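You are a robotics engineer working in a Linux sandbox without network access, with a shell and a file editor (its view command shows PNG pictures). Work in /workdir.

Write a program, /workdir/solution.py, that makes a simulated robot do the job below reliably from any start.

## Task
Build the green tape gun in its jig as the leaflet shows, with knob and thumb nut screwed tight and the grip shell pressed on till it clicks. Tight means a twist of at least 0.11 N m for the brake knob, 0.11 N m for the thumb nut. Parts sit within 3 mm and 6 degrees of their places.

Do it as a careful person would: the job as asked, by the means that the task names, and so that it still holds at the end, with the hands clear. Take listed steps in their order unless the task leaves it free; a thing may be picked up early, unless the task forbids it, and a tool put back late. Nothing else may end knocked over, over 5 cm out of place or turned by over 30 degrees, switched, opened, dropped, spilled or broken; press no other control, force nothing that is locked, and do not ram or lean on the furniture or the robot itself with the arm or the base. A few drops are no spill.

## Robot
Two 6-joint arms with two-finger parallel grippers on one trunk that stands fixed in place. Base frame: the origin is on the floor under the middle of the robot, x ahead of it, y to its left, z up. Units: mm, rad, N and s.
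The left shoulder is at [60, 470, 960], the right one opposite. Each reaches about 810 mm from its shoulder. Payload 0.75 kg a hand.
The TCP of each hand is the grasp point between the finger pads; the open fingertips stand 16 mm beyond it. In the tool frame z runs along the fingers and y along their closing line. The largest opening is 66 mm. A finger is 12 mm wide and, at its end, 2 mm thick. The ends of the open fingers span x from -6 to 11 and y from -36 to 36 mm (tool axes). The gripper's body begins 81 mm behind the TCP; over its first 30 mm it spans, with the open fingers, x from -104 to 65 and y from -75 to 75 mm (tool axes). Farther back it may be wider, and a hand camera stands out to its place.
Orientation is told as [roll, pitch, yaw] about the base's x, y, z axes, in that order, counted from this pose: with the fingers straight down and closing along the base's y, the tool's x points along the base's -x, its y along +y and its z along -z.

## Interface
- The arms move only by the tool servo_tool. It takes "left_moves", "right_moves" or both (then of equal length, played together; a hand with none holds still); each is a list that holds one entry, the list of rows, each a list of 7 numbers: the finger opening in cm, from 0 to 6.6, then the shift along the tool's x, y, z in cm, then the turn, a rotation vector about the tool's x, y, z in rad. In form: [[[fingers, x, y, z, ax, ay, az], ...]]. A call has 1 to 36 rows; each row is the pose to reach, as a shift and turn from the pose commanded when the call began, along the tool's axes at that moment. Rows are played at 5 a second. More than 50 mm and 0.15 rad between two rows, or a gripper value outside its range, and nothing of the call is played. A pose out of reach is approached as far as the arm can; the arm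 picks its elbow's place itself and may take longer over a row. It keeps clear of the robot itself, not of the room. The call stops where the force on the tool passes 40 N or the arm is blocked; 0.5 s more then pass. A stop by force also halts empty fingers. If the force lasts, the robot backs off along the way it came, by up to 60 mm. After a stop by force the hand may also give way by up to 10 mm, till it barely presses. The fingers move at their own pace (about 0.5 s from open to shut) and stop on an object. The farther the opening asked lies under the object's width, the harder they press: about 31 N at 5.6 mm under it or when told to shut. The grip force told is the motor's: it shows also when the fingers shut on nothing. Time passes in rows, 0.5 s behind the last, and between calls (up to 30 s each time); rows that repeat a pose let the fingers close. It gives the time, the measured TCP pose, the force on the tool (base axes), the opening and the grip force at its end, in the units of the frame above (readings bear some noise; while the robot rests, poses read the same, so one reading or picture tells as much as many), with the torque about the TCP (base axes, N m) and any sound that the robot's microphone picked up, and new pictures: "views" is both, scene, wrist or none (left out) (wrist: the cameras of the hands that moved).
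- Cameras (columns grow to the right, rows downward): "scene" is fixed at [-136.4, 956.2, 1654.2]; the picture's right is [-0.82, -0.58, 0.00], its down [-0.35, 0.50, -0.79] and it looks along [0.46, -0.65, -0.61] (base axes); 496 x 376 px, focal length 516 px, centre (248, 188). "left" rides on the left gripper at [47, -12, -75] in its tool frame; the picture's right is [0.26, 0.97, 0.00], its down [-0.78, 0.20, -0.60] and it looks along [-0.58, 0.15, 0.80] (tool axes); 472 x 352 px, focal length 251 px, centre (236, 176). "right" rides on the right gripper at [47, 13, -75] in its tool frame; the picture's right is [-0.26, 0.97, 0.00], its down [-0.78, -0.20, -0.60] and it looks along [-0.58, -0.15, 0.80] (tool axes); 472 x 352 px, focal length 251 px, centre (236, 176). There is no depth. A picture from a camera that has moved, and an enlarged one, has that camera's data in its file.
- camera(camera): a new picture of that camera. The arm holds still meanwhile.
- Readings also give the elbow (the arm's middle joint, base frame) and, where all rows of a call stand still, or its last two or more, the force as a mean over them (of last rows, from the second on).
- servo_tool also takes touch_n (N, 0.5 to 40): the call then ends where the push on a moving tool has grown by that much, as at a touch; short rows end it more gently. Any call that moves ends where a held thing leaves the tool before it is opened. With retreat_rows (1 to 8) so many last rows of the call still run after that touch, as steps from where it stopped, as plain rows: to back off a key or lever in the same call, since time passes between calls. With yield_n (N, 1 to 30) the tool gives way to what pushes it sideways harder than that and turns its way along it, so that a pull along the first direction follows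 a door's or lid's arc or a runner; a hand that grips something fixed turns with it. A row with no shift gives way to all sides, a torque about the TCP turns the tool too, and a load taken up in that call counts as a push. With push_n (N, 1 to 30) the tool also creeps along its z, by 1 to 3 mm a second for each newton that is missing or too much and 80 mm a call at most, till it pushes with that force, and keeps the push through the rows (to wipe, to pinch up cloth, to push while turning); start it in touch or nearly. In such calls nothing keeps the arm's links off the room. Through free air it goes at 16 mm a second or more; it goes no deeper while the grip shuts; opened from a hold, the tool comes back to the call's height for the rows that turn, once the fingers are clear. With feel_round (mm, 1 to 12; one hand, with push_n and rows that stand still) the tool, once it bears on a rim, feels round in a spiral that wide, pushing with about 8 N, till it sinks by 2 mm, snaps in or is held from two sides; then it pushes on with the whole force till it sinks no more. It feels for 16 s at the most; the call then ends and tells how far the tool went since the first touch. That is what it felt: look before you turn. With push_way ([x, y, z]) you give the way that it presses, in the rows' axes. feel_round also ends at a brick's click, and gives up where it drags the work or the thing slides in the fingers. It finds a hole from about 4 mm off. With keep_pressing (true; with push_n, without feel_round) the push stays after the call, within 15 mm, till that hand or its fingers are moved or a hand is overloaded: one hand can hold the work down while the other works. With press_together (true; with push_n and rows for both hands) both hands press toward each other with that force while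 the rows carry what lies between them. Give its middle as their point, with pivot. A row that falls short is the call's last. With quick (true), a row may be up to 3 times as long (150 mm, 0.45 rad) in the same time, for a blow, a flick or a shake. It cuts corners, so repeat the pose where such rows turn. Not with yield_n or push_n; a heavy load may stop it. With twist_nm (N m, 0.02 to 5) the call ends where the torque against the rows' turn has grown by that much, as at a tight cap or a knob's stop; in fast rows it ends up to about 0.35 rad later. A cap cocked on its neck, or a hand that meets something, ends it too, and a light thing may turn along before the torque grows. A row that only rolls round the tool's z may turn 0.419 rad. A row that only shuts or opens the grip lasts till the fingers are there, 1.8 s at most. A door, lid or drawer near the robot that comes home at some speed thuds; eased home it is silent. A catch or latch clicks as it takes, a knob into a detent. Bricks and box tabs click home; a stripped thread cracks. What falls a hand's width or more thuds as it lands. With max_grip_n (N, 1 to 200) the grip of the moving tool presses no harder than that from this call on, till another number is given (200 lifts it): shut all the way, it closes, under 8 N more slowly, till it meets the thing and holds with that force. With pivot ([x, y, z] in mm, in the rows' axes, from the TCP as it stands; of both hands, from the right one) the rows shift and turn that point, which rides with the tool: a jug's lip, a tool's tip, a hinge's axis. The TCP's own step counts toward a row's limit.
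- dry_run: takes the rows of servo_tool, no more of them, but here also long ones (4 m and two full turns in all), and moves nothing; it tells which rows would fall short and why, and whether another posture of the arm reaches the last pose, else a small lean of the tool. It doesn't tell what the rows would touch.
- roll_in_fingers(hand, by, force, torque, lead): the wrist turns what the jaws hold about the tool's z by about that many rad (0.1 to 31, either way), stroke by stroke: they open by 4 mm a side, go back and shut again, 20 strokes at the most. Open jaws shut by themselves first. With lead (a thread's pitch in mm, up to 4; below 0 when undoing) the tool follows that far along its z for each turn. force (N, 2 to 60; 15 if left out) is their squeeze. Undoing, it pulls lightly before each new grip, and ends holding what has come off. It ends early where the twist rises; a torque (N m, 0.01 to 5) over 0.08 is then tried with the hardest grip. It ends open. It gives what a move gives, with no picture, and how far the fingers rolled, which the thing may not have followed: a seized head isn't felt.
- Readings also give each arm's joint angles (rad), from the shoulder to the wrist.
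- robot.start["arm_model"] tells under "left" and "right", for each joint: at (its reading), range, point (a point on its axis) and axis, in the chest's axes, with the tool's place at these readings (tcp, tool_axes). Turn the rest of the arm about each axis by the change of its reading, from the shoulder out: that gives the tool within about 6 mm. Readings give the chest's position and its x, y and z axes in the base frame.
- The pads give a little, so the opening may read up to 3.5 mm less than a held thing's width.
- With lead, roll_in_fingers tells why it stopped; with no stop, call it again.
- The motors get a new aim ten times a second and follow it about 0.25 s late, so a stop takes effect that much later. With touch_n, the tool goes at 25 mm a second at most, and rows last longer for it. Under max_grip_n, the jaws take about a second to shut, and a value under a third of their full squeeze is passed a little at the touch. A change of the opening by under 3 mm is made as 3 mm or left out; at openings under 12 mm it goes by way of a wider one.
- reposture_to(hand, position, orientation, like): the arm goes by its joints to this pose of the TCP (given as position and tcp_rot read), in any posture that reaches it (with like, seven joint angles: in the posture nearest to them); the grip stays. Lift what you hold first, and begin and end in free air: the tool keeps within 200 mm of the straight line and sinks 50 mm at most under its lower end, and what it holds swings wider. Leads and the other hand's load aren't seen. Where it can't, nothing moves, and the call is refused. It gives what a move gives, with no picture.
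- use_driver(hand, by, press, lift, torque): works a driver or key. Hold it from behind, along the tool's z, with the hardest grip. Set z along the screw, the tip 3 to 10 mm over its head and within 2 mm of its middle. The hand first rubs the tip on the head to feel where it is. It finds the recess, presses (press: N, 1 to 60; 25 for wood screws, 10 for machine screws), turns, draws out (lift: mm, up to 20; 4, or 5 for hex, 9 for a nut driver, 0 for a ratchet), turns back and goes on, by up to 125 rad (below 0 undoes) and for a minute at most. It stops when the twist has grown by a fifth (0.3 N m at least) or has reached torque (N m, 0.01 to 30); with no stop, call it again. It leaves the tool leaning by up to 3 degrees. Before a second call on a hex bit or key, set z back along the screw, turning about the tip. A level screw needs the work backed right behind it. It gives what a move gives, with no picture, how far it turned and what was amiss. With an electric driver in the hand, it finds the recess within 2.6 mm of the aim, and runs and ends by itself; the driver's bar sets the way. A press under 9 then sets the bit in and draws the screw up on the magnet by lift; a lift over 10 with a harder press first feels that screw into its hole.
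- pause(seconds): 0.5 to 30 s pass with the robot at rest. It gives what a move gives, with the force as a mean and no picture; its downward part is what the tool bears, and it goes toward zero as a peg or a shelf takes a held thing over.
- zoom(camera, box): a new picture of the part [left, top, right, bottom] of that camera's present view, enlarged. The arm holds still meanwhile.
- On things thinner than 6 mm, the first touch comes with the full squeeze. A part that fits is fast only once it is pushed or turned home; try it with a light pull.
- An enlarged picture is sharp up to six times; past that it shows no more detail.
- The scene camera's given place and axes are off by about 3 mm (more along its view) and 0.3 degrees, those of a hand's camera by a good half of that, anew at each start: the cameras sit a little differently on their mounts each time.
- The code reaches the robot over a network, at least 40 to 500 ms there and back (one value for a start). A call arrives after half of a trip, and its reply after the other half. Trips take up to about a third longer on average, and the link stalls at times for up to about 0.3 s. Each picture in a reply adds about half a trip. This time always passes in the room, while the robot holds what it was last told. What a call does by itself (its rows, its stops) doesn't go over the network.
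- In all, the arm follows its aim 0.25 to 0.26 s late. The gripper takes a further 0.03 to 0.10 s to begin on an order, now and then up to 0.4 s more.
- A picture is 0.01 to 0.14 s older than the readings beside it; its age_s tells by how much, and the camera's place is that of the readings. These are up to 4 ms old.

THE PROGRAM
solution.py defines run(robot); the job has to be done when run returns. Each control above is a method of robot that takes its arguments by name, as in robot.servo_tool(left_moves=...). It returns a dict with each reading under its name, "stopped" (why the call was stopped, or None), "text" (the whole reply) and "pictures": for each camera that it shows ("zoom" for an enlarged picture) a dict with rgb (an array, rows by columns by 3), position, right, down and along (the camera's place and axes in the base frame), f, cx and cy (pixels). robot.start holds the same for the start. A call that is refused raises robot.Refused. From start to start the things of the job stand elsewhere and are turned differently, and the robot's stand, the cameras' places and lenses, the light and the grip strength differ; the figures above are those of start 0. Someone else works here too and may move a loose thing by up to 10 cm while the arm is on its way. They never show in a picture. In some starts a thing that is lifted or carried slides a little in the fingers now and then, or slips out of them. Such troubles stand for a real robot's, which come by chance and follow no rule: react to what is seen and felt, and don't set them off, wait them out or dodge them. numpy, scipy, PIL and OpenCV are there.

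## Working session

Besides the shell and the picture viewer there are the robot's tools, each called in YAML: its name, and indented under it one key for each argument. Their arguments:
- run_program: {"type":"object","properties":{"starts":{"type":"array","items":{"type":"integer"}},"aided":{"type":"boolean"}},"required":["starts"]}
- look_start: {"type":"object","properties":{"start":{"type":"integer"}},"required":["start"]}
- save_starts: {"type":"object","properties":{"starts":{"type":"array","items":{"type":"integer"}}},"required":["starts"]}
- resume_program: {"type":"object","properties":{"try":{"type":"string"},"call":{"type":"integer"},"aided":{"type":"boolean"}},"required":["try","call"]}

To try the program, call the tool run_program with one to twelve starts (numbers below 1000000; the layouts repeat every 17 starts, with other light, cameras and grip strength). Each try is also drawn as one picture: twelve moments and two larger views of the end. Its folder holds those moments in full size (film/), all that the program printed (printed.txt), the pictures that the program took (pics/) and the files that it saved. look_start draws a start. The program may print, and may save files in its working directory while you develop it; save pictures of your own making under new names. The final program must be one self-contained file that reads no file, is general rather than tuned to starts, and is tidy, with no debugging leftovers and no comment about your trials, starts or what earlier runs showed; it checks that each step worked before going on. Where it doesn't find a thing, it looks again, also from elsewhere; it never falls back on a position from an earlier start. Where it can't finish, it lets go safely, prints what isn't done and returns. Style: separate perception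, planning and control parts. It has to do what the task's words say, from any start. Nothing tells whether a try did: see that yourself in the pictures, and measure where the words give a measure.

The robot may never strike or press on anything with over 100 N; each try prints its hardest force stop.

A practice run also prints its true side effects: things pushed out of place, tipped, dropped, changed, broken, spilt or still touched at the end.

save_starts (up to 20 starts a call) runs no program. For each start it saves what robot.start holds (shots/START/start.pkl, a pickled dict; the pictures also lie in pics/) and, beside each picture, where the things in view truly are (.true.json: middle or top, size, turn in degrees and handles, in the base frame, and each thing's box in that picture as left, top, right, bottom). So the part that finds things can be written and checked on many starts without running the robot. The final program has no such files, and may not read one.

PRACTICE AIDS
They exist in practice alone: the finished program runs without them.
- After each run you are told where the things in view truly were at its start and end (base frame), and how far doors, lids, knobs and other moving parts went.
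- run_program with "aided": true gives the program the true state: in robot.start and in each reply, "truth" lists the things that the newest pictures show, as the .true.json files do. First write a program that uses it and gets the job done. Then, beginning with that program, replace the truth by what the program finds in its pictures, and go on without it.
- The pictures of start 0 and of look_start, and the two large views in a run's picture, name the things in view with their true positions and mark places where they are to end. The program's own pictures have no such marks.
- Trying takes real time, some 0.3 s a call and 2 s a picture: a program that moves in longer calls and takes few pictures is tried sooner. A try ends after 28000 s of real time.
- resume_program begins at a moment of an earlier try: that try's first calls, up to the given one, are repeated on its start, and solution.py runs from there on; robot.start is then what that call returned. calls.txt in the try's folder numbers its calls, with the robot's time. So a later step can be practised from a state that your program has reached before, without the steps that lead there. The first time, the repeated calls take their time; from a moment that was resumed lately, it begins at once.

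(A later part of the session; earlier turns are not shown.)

```bash
cd /workdir; wc -l src/*.py dev/*.py; cat src/00_header.py src/10_geometry.py src/20_shapes.py src/25_models.py
```

```text
    17 src/00_header.py
   174 src/10_geometry.py
   159 src/20_shapes.py
   144 src/25_models.py
   313 src/30_fit.py
   295 src/35_search.py
    77 src/37_measure.py
    88 src/40_calibration.py
   129 src/45_scene.py
   391 src/50_planning.py
   187 src/60_control.py
   459 src/80_job.py
    59 dev/ba.py
    21 dev/c1.py
    23 dev/c2.py
    27 dev/c3.py
    13 dev/c4.py
    13 dev/c5.py
    10 dev/c6.py
    20 dev/c7.py
    11 dev/c8.py
    17 dev/c9.py
    39 dev/data.py
    63 dev/drive.py
    34 dev/dv.py
    21 dev/e1.py
    10 dev/e2.py
    18 dev/e3.py
    15 dev/harness.py
    47 dev/k.py
    29 dev/ld.py
    30 dev/p1.py
    16 dev/p2.py
     8 dev/p3.py
    25 dev/p4.py
   108 dev/pm.py
    12 dev/s1.py
    13 dev/sag.py
  2444 dev/sol.py
    15 dev/t1.py
    22 dev/t2.py
    18 dev/t3.py
     6 dev/t4.py
    23 dev/t5.py
    37 dev/t6.py
    32 dev/t7.py
    27 dev/t8.py
  5759 total
"""Builds the green tape gun in its jig.

Lengths are in mm.  Everything is planned in the work frame, whose origin is
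the middle of the board's top.  The file has five parts: geometry, shapes,
perception, planning and control, followed by the job itself.
"""

import functools
import itertools
from collections import namedtuple

import cv2
import numpy as np
from scipy.ndimage import gaussian_filter1d
from scipy.spatial import cKDTree
from scipy.spatial.transform import Rotation

# ======================================================================
# Geometry: rigid transforms (4 x 4, mm) and the arms' kinematics
# ======================================================================

UP = np.array([0.0, 0.0, 1.0])
TOOL_DOWN = np.diag([-1.0, 1.0, -1.0])


def rigid(rotation=None, shift=None):
    pose = np.eye(4)
    if rotation is not None:
        pose[:3, :3] = rotation
    if shift is not None:
        pose[:3, 3] = shift
    return pose


def inverse(pose):
    return rigid(pose[:3, :3].T, -pose[:3, :3].T @ pose[:3, 3])


def grid(*axes):
    """Every combination of the values, one to a row."""
    return np.stack(np.meshgrid(*axes, indexing="ij"), -1).reshape(-1, len(axes))


def apply(pose, points):
    return np.asarray(points, float) @ pose[:3, :3].T + pose[:3, 3]


def shifted(pose, shift):
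    """The pose, or stack of poses, moved along the outer axes."""
    moved = np.array(pose)
    moved[..., :3, 3] += shift
    return moved


def unit(vectors):
    vectors = np.asarray(vectors, float)
    return vectors / (np.linalg.norm(vectors, axis=-1, keepdims=True) + 1e-12)


def rotation(vector):
    return cv2.Rodrigues(np.asarray(vector, float))[0]


def rotation_vector(matrix):
    return Rotation.from_matrix(matrix[:3, :3]).as_rotvec()


def rot_x(degrees):
    return rotation([np.radians(degrees), 0, 0])


def rot_y(degrees):
    return rotation([0, np.radians(degrees), 0])


def rot_z(degrees):
    return rotation([0, 0, np.radians(degrees)])


def rotation_between(a, b):
    """The smallest rotation that takes direction a to direction b."""
    a, b = unit(a), unit(b)
    axis = np.cross(a, b)
    if np.linalg.norm(axis) < 1e-9:
        axis = np.cross(a, [0.6, 0.48, 0.64])
    return rotation(unit(axis) * np.arccos(np.clip(a @ b, -1, 1)))


def angle_between(a, b):
    return np.degrees(np.arccos(np.clip(unit(a) @ unit(b), -1, 1)))


def nudged(pose, twist):
    """The pose shifted by twist[:3] and turned about its origin by twist[3:]."""
    return rigid(rotation(twist[3:]) @ pose[:3, :3], pose[:3, 3] + twist[:3])


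def difference(pose, origin):
    """The twist with which nudged() takes origin to pose."""
    turn = rotation_vector(pose[:3, :3] @ origin[:3, :3].T)
    return np.concatenate([pose[:3, 3] - origin[:3, 3], turn])


def gap(pose, other):
    """Distance (mm) and angle (degrees) between two poses."""
    twist = difference(pose, other)
    return np.linalg.norm(twist[:3]), np.degrees(np.linalg.norm(twist[3:]))


def blend(first, last, share):
    return nudged(first, share * difference(last, first))


def tool_rotation(heading, lean, roll=0.0):
    """Fingers down, leaned towards the heading, then rolled (degrees)."""
    return rot_z(heading) @ rot_y(-lean) @ TOOL_DOWN @ rot_z(roll)


def spin(axis, angles):
    """A stack of poses turned about the x (0), y (1) or z (2) axis."""
    angles = np.asarray(angles, float)
    poses = np.tile(np.eye(4), angles.shape + (1, 1))
    i, j = (axis + 1) % 3, (axis + 2) % 3
    poses[..., i, i] = poses[..., j, j] = np.cos(angles)
    poses[..., j, i] = np.sin(angles)
    poses[..., i, j] = -np.sin(angles)
    return poses


class Linkage:
    """One arm's nominal kinematics in the base frame; works on stacks too."""

    UPPER, FORE, HAND = 305.94, 300.0, 199.7
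    CRANK = np.arctan2(60.0, 300.0)
    MOVING = [0, 1, 3, 4, 5, 6]

    def __init__(self, side, start):
        model = start["arm_model"][side]
        self.shoulder = np.array(start["chest position"]) + model["point"][1]
        self.low, self.high = np.array(model["range"])[self.MOVING].T
        self.signs = np.array([-1, 1, 1, -1, 1, -1]) if side == "left" else np.ones(6)

    def links(self, joints):
        """Frames at the elbow, at the wrist (before it bends) and at the TCP."""
        a = np.moveaxis(np.asarray(joints) * self.signs, -1, 0)
        upper = rigid(None, self.shoulder) @ spin(2, a[0]) @ spin(1, a[1] + self.CRANK)
        elbow = upper @ rigid(None, UP * self.UPPER) @ spin(1, a[2] - self.CRANK)
        wrist = elbow @ rigid(None, UP * self.FORE) @ spin(2, a[3])
        return elbow, wrist, wrist @ spin(1, a[4]) @ spin(2, a[5]) @ rigid(None, UP * self.HAND)

    def forward(self, joints):
        return self.links(joints)[2]

    def solve(self, poses, near=None):
        """Joints for the poses, elbow up and the wrist bent the nearer way; NaN where out of reach."""
        wrist = poses[..., :3, 3] - poses[..., :3, 2] * self.HAND - self.shoulder
        span = np.linalg.norm(wrist, axis=-1)
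        span = np.where((span < self.UPPER + self.FORE) & (span > 100), span, np.nan)
        yaw = np.arctan2(wrist[..., 1], wrist[..., 0])
        slope = np.arccos(wrist[..., 2] / span)
        spare = (self.UPPER ** 2 - self.FORE ** 2) / span
        upper = slope - np.arccos((span + spare) / (2 * self.UPPER)) - self.CRANK
        fore = slope + np.arccos((span - spare) / (2 * self.FORE))
        turn = spin(1, -fore) @ spin(2, -yaw) @ poses
        twist = np.arctan2(turn[..., 1, 2], turn[..., 0, 2]) * self.signs[3]
        way = np.where(np.cos(twist - (0 if near is None else near[..., 3])) < 0, -1, 1)
        return np.stack([yaw, upper, fore - upper,
                         np.arctan2(way * turn[..., 1, 2], way * turn[..., 0, 2]),
                         way * np.arccos(np.clip(turn[..., 2, 2], -1, 1)),
                         np.arctan2(way * turn[..., 2, 1], -way * turn[..., 2, 0])], -1) * self.signs

    def room(self, joints):
        """Radians left to a limit or a straight elbow."""
        low = np.maximum(self.low, [-np.inf, -np.inf, self.CRANK + 0.16, -np.inf, -np.inf, -np.inf])
        return np.nan_to_num(np.minimum(joints - low, self.high - joints).min(-1), nan=-1.0)

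    def loads(self, joints):
        """Levers (m) of the elbow, wrist and hand about each joint that gravity loads."""
        elbow, wrist, tool = self.links(joints)
        hinge = elbow[..., :3, 1]
        moment = np.cross(UP, tool[..., :3, 2]) * self.HAND / 1000
        fore = (np.cross(UP, elbow[..., :3, 2]) * hinge).sum(-1) * self.FORE / 1000
        upper = (np.cross(UP, elbow[..., :3, 3] - self.shoulder) * hinge).sum(-1) / 1000
        hand = (moment * hinge).sum(-1)
        roll = (moment * wrist[..., :3, 2]).sum(-1) * self.signs[3]
        bend = (moment * wrist[..., :3, 1]).sum(-1)
        none = np.zeros_like(upper)
        return np.stack([none, 1.4 * upper + fore + 0.4 * hand, fore + 0.4 * hand,
                         0.4 * roll, 0.4 * bend, none], -1)


# ======================================================================
# Shapes: solids, meshes and the models of everything in the job
# ======================================================================


COLOUR_NAMES = ("open", "wood", "blue", "plate", "steel", "green", "black", "red", "card",
                "felt", "rubber", "white", "yellow", "brass", "finger", "hole", "paper")


class Solid:
    """Rings of equally many corners, joined into a closed surface."""

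    def __init__(self, rings, colours, drawn=True):
        self.rings = np.array(rings, float)
        bands = len(self.rings) + 1
        self.colours = [colours] * bands if isinstance(colours, str) else colours
        self.drawn = drawn

    def moved(self, pose):
        return Solid(apply(pose, self.rings), self.colours, self.drawn)


def circle(radius, centre=(0, 0), sides=24):
    turn = np.arange(sides) * 2 * np.pi / sides
    return np.c_[np.cos(turn), np.sin(turn)] * radius + centre


def rectangle(length, width, centre=(0, 0), degrees=0.0):
    corners = np.array([[1, 1], [-1, 1], [-1, -1], [1, -1]]) * [length, width] / 2
    return corners @ rot_z(degrees)[:2, :2].T + centre


def rounded(outline, radii, steps=4):
    """A polygon with its corners replaced by arcs."""
    outline = np.asarray(outline, float)
    points = []
    for i, radius in enumerate(np.broadcast_to(radii, len(outline))):
        corner = outline[i]
        if radius == 0:
            points.append(corner)
            continue
        back = unit(outline[i - 1] - corner)
        ahead = unit(outline[(i + 1) % len(outline)] - corner)
        half = np.arccos(back @ ahead) / 2
        centre = corner + unit(back + ahead) * radius / np.sin(half)
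        first = corner + back * radius / np.tan(half) - centre
        last = corner + ahead * radius / np.tan(half) - centre
        for share in np.linspace(0, 1, steps + 1):
            points.append(centre + radius * unit(first + share * (last - first)))
    return np.array(points)


def level(outline, z):
    return np.c_[outline, np.full(len(outline), float(z))]


def prism(outline, bottom, top, colour, drawn=True):
    """An anticlockwise outline, extruded along z."""
    return Solid([level(outline, bottom), level(outline, top)], colour, drawn)


def lathe(profile, colours, centre=(0, 0), sides=24, drawn=True):
    """A profile of (radius, z) points, from the underside round to the top."""
    return Solid([level(circle(r, centre, sides), z) for r, z in profile], colours, drawn)


def decal(outline, z, colour, facing=1):
    """A flat mark on a face: a hole, a label or an inlay."""
    return Solid([level(outline[::facing], z + 0.05 * facing)], colour)


class Mesh:
    """Triangles for occlusion and colour, and points along every edge."""

    CREASE = np.cos(np.radians(38))

    def __init__(self, solids, spacing=1.5):
        corners, triangles, colours, edges, normals, sides = [], [], [], [], [], []
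        for solid in solids:
            self._add(solid, corners, triangles, colours, edges, normals, sides)
        self.corners = np.array(corners)
        self.triangles = np.array(triangles)
        self.colours = np.array([COLOUR_NAMES.index(c) for c in colours])
        self.edges = np.array(edges, int).reshape(-1, 2)
        spans = np.diff(self.corners[self.edges], axis=1)[:, 0]
        counts = np.ceil(np.linalg.norm(spans, axis=1) / spacing - 1e-6).astype(int)
        self.edge_of = np.repeat(np.arange(len(counts)), counts)
        share = (np.arange(counts.sum()) - (np.cumsum(counts) - counts)[self.edge_of] + 0.5) / counts[self.edge_of]
        self.points = (self.corners[self.edges[self.edge_of, 0]]
                       + spans[self.edge_of] * share[:, None])
        self.spacing = spacing
        self.directions = unit(spans)
        self.tangents = self.directions[self.edge_of]
        self.normals = np.array(normals).reshape(-1, 2, 3)
        self.creased = (self.normals[:, 0] * self.normals[:, 1]).sum(1) < self.CREASE
        self.creased |= np.array([first != second for first, second in sides], bool)
        low, high = self.corners.min(0), self.corners.max(0)
        self.centre, self.radius = (low + high) / 2, np.linalg.norm(high - low) / 2

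    def edges_facing(self, eye):
        """Indices of the points on outlines and on creases that face the eye."""
        sight = unit(eye - self.corners[self.edges[:, 0]])
        facing = (self.normals * sight[:, None]).sum(2)
        shown = (facing[:, 0] * facing[:, 1] < 0) | (self.creased & (facing.min(1) > 0.08))
        shown &= np.abs((self.directions * sight).sum(1)) < 0.97
        return np.flatnonzero(shown[self.edge_of])

    def surface(self, spacing):
        """Points spread over the faces, with their normals and colours."""
        a, b, c = self.corners[self.triangles].transpose(1, 0, 2)
        normals = np.cross(b - a, c - a)
        areas = np.cumsum(np.linalg.norm(normals, axis=1)) / 2
        faces = np.searchsorted(areas, np.arange(0.5, areas[-1] / spacing ** 2) * spacing ** 2)
        u, v = (np.arange(len(faces))[:, None] * [0.7548777, 0.5698403] % 1).T[:, :, None]
        points = a[faces] + np.sqrt(u) * ((b - a)[faces] + v * (c - b)[faces])
        return points, unit(normals[faces]), self.colours[faces]

    def cloud(self):
        """Points all over the body, close enough together to test for clearance."""
        return np.r_[self.corners, self.points, self.surface(np.clip(self.radius / 25, 1.5, 6))[0]]

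    @staticmethod
    def _add(solid, corners, triangles, colours, edges, normals, sides):
        rings = solid.rings
        count, size = rings.shape[:2]
        index = len(corners) + np.arange(count * size).reshape(count, size)
        after = np.roll(index, -1, axis=1)
        corners.extend(rings.reshape(-1, 3))
        following = np.roll(rings, -1, axis=1)
        caps = unit(np.cross(rings, following).sum(1))
        faces = unit(np.cross(following[1:] - rings[:-1], rings[1:] - following[:-1]))
        below = -caps[0] if count > 1 else caps[0]
        faces = np.concatenate([np.tile(below, (1, size, 1)), faces, np.tile(caps[-1], (1, size, 1))])
        for ring, colour, order in ((-1, solid.colours[-1], 1), (0, solid.colours[0], -1))[:count]:
            if colour != "open":
                corners.append(rings[ring].mean(0))
                triangles.extend((len(corners) - 1, *(a, b)[::order])
                                 for a, b in zip(index[ring], after[ring]))
                colours.extend([colour] * size)
        for k, i in itertools.product(range(count), range(size)):
            band = k + 1 < count
            if band:
                triangles.append((index[k, i], after[k, i], after[k + 1, i]))
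                triangles.append((index[k, i], after[k + 1, i], index[k + 1, i]))
                colours.extend([solid.colours[k + 1]] * 2)
            if not solid.drawn:
                continue
            pair = (solid.colours[k], solid.colours[k + 1]) if count > 1 else (solid.colours[0], "open")
            if count == 1 or "open" not in pair:
                edges.append((index[k, i], after[k, i]))
                normals.append((faces[k, i], faces[k + 1, i]))
                sides.append(pair)
            if band:
                edges.append((index[k, i], index[k + 1, i]))
                normals.append((faces[k + 1, i - 1], faces[k + 1, i]))
                sides.append((solid.colours[k + 1],) * 2)


BOARD = (260.0, 700.0, 14.0)
BOARD_TOP = 754.0
PLATE = 3.0
POST_TOP = 55.0
POST_HEADING = 118.0
AXLE = np.array([45.6, 75.5])
MIDDLE_POST = np.array([-32.7, 25.3])
SQUARE_POST = MIDDLE_POST + 35.0 * rot_z(POST_HEADING)[:2, 0]
GUIDE_POST = MIDDLE_POST - 35.0 * rot_z(POST_HEADING)[:2, 0]
HANDLE = rigid(rot_z(-90), [41.9, -72.9, 27.0])


def handle_outline():
    along = np.r_[-55.8, np.linspace(-49, 49, 22), 55.8]
    front = np.c_[along, -15.5 - 1.23 * np.cos(2 * np.pi * (along - 2.0) / 27.7)]
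    t = np.linspace(-1, 1, 9)
    back = np.c_[-55.8 * t, 17.0 - 1.1 * t - 2.0 * t ** 2]
    radii = np.zeros(len(front) + len(back))
    radii[[0, len(front) - 1, len(front), -1]] = 2.7
    return rounded(np.r_[front, back], radii, 2)


def post(centre, radius, shoulder, tip, top):
    return lathe([(radius, PLATE), (radius, shoulder), (tip, shoulder + 0.01),
                  (tip, top - 1.5), (tip - 1, top)], "steel", centre, 16)


def frame_solids():
    plate = [(78.4, 67.5), (66.4, 101.6), (31.3, 107.5), (-60.7, 67.6),
             (-52.5, 17.2), (-22.6, -20.7), (61.5, -20.7)]
    peg = [(3, 0), (3, 5), (2, 6)]
    return [prism(rounded(plate, 7.6), 0, PLATE, "plate"),
            post(AXLE, 4, 66.2, 3, 78), post(MIDDLE_POST, 4, POST_TOP, 3, 74.4),
            post(GUIDE_POST, 3, POST_TOP, 2, 61.5),
            prism(rectangle(6.4, 6.4, SQUARE_POST, POST_HEADING), PLATE, POST_TOP, "steel"),
            lathe([(2, POST_TOP), (2, 60), (1, 61.5)], "steel", SQUARE_POST, 16),
            prism(rectangle(31.7, 9, (41.6, -11.6)), PLATE, 27.3, "plate"),
            decal(rectangle(36, 9, (11.6, 11.3), POST_HEADING), PLATE, "paper"),
            prism(handle_outline(), -13.8, 0, "green").moved(HANDLE),
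            lathe(peg, "green", (34, 0), 12).moved(HANDLE),
            lathe(peg, "green", (-34, 0), 12).moved(HANDLE)]


def board_solids():
    blocks = [(29.6, 7.7, (74.5, 22.5), 78.9, 5.4), (29.6, 7.7, (-16.5, 91.7), 23.5, 5.4),
              (29.6, 7.7, (-61.2, 41.8), 98.9, 5.4), (29.6, 7.7, (-41.2, -4.5), 128.2, 5.4),
              (30, 15.3, (37.7, -103), 0, 11.7), (8, 15.3, (18.7, -103), 0, 20.5),
              (8, 15.3, (63, -103), 0, 20.5), (6, 6, (-45, -300), 0, 13),
              (40, 7.5, (25.6, -237), 0, 7.3), (40, 7.5, (25.6, -273), 0, 7.3)]
    pegs = [(2.8, (-60, -225)), (3.8, (-60, -160)), (3.6, (-75, 175))]
    return ([prism(rectangle(*BOARD[:2]), -BOARD[2], 0, "wood"), decal(rectangle(12, 100, (-119, 288)), 0, "paper")]
            + [prism(rectangle(*block[:4]), 0, block[4], "blue") for block in blocks]
            + [lathe([(radius, 0), (radius, 13)], "blue", centre, 12) for radius, centre in pegs])


def bores(outline, height):
    return [decal(outline, height, "hole"), decal(outline, 0, "hole", -1)]


def part_solids():
    """Each part as it sits in the gun, with its origin under the middle of its bore."""
    hub = [(44, 0), (44, 2), (35, 2.01), (35, 48.5), (32, 48.51), (32, 2.5), (11, 2.51), (11, 61)]
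    roll = [(38.1, 0), (41.2, 0), (51, 0), (51, 48), (41.2, 48), (38.1, 48), (38.1, 0)]
    return {
        "washer": [lathe([(17, 0), (17, 4)], "felt", sides=32)] + bores(circle(4.7), 4),
        "hub": [lathe(hub, "black", sides=48), decal(circle(4.4), 61, "hole")],
        "roll": [lathe(roll, ["open", "card", "red", "red", "red", "card", "card", "open"], sides=48)],
        "knob": [lathe([(14.6, 0), (14.6, 11.8), (14.2, 11.81), (14.2, 14), (12, 16)], "green", sides=32),
                 decal(circle(3.5), 0, "hole", -1)],
        "guide": [lathe([(7, 0), (7, 51.5)], "white")] + bores(circle(3.4), 51.5),
        "rubber": [lathe([(14.3, 0), (15, 0.8), (15, 50.7), (14.3, 51.5)], "rubber", sides=32)]
        + bores(circle(4.4), 51.5),
        "wiper": [prism(rectangle(13.8, 13.8), 0, 51.5, "yellow"),
                  prism(rectangle(37.1, 1.4, (25.45, 0)), 2, 49.5, "yellow")] + bores(rectangle(7.5, 7.5), 51.5),
        "cheek": [prism(rounded(rectangle(98, 28), 7), 0, 7, "green")] + bores(circle(3.3, sides=16), 7)
        + bores(circle(2.3, (35, 0), 16), 7) + bores(circle(2.3, (-35, 0), 16), 7),
        "nut": [lathe([(6.9, 0), (6.9, 2.8), (12, 2.81), (12, 12)], "brass")] + bores(circle(3.4), 12),
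        "shell": [prism(handle_outline(), 0, 14.2, "green"), decal(rectangle(69.5, 15.7, (7.7, 0)), 14.2, "rubber")],
    }


FINGER_SECTIONS = [(-81, -20, 20, 8.5, 28), (-62, -22, 22, 7, 28), (-53, -28.5, 29.5, 6, 28),
                   (-46, -28, 27, 5.5, 27.5), (-35, -20.1, 18.4, 5.2, 24.8), (16, -1.4, 8.7, 0, 1)]
HAND_BOXES = [((-21, -75, -105), (22, 75, -81)), ((-36, -36, -142), (36, 36, -95)),
              ((-104, -40, -148), (-36, 40, -105)), ((-28, -28, -235), (28, 28, -140)),
              ((22, -34, -100), (65, 34, -68))]
CAMERA_MOUNTS = {"left": rigid(rotation(np.radians([-31.14, -23.97, 72.45])), [47.2, -12.4, -74.6]),
                 "right": rigid(rotation(np.radians([-25.64, -33.36, 100.78])), [47.1, 12.6, -75.4])}


def finger_solids(opening):
    """Both fingers in the tool frame; only the tapering tips have trustworthy edges."""
    solids = []
    for side in (1, -1):
        rings = [level(np.array([[high, outer], [low, outer], [low, inner], [high, inner]])[::side]
                       * [1, side] + [0, side * opening / 2], z)
                 for z, low, high, inner, outer in FINGER_SECTIONS]
        solids += [Solid(rings[-2:], ["open", "finger", "finger"]), Solid(rings[:-1], "finger", False)]
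    return solids


def hand_solids(opening):
    boxes = [prism(rectangle(*np.subtract(high, low)[:2], np.add(high, low)[:2] / 2), low[2], high[2], "finger", False)
             for low, high in HAND_BOXES]
    return finger_solids(opening) + boxes


FRAME_MESH = Mesh(frame_solids())
BOARD_MESH = Mesh(board_solids(), 2.0)


class Part:
    """A part's shape and looks, where it goes, and the turns that leave it the same."""

    def __init__(self, name, colour, seat, is_round=True, twins=()):
        self.name, self.colour, self.seat, self.round = name, colour, seat, is_round
        self.mesh = Mesh(part_solids()[name], 1.0)
        self.height = np.ptp(self.mesh.corners[:, 2])
        middle = rigid(None, UP * self.mesh.centre[2])
        self.twins = [np.eye(4)] + [middle @ rigid(turn) @ inverse(middle) for turn in twins]
        points, normals, colours = self.mesh.surface(self.mesh.radius / 6)
        own = colours == COLOUR_NAMES.index(colour)
        self.patches, self.patch_normals = points[own], normals[own]
        self.patch_area = (self.mesh.radius / 6) ** 2


def seat_at(centre, z, heading=0.0):
    return rigid(rot_z(heading), [*centre, z])


FLIP = (rot_x(180),)
PARTS = {part.name: part for part in (
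    Part("washer", "felt", seat_at(AXLE, PLATE), twins=FLIP),
    Part("hub", "black", seat_at(AXLE, PLATE + 4)),
    Part("roll", "red", seat_at(AXLE, PLATE + 6), twins=FLIP),
    Part("knob", "green", seat_at(AXLE, PLATE + 65)),
    Part("guide", "white", seat_at(GUIDE_POST, PLATE), twins=FLIP),
    Part("rubber", "rubber", seat_at(MIDDLE_POST, PLATE), twins=FLIP),
    Part("wiper", "yellow", seat_at(SQUARE_POST, PLATE, POST_HEADING), False, FLIP),
    Part("cheek", "green", seat_at(MIDDLE_POST, POST_TOP, POST_HEADING), False, (rot_z(180), rot_x(180), rot_y(180))),
    Part("nut", "brass", seat_at(MIDDLE_POST, POST_TOP + 7)),
    Part("shell", "green", HANDLE, False))}
```

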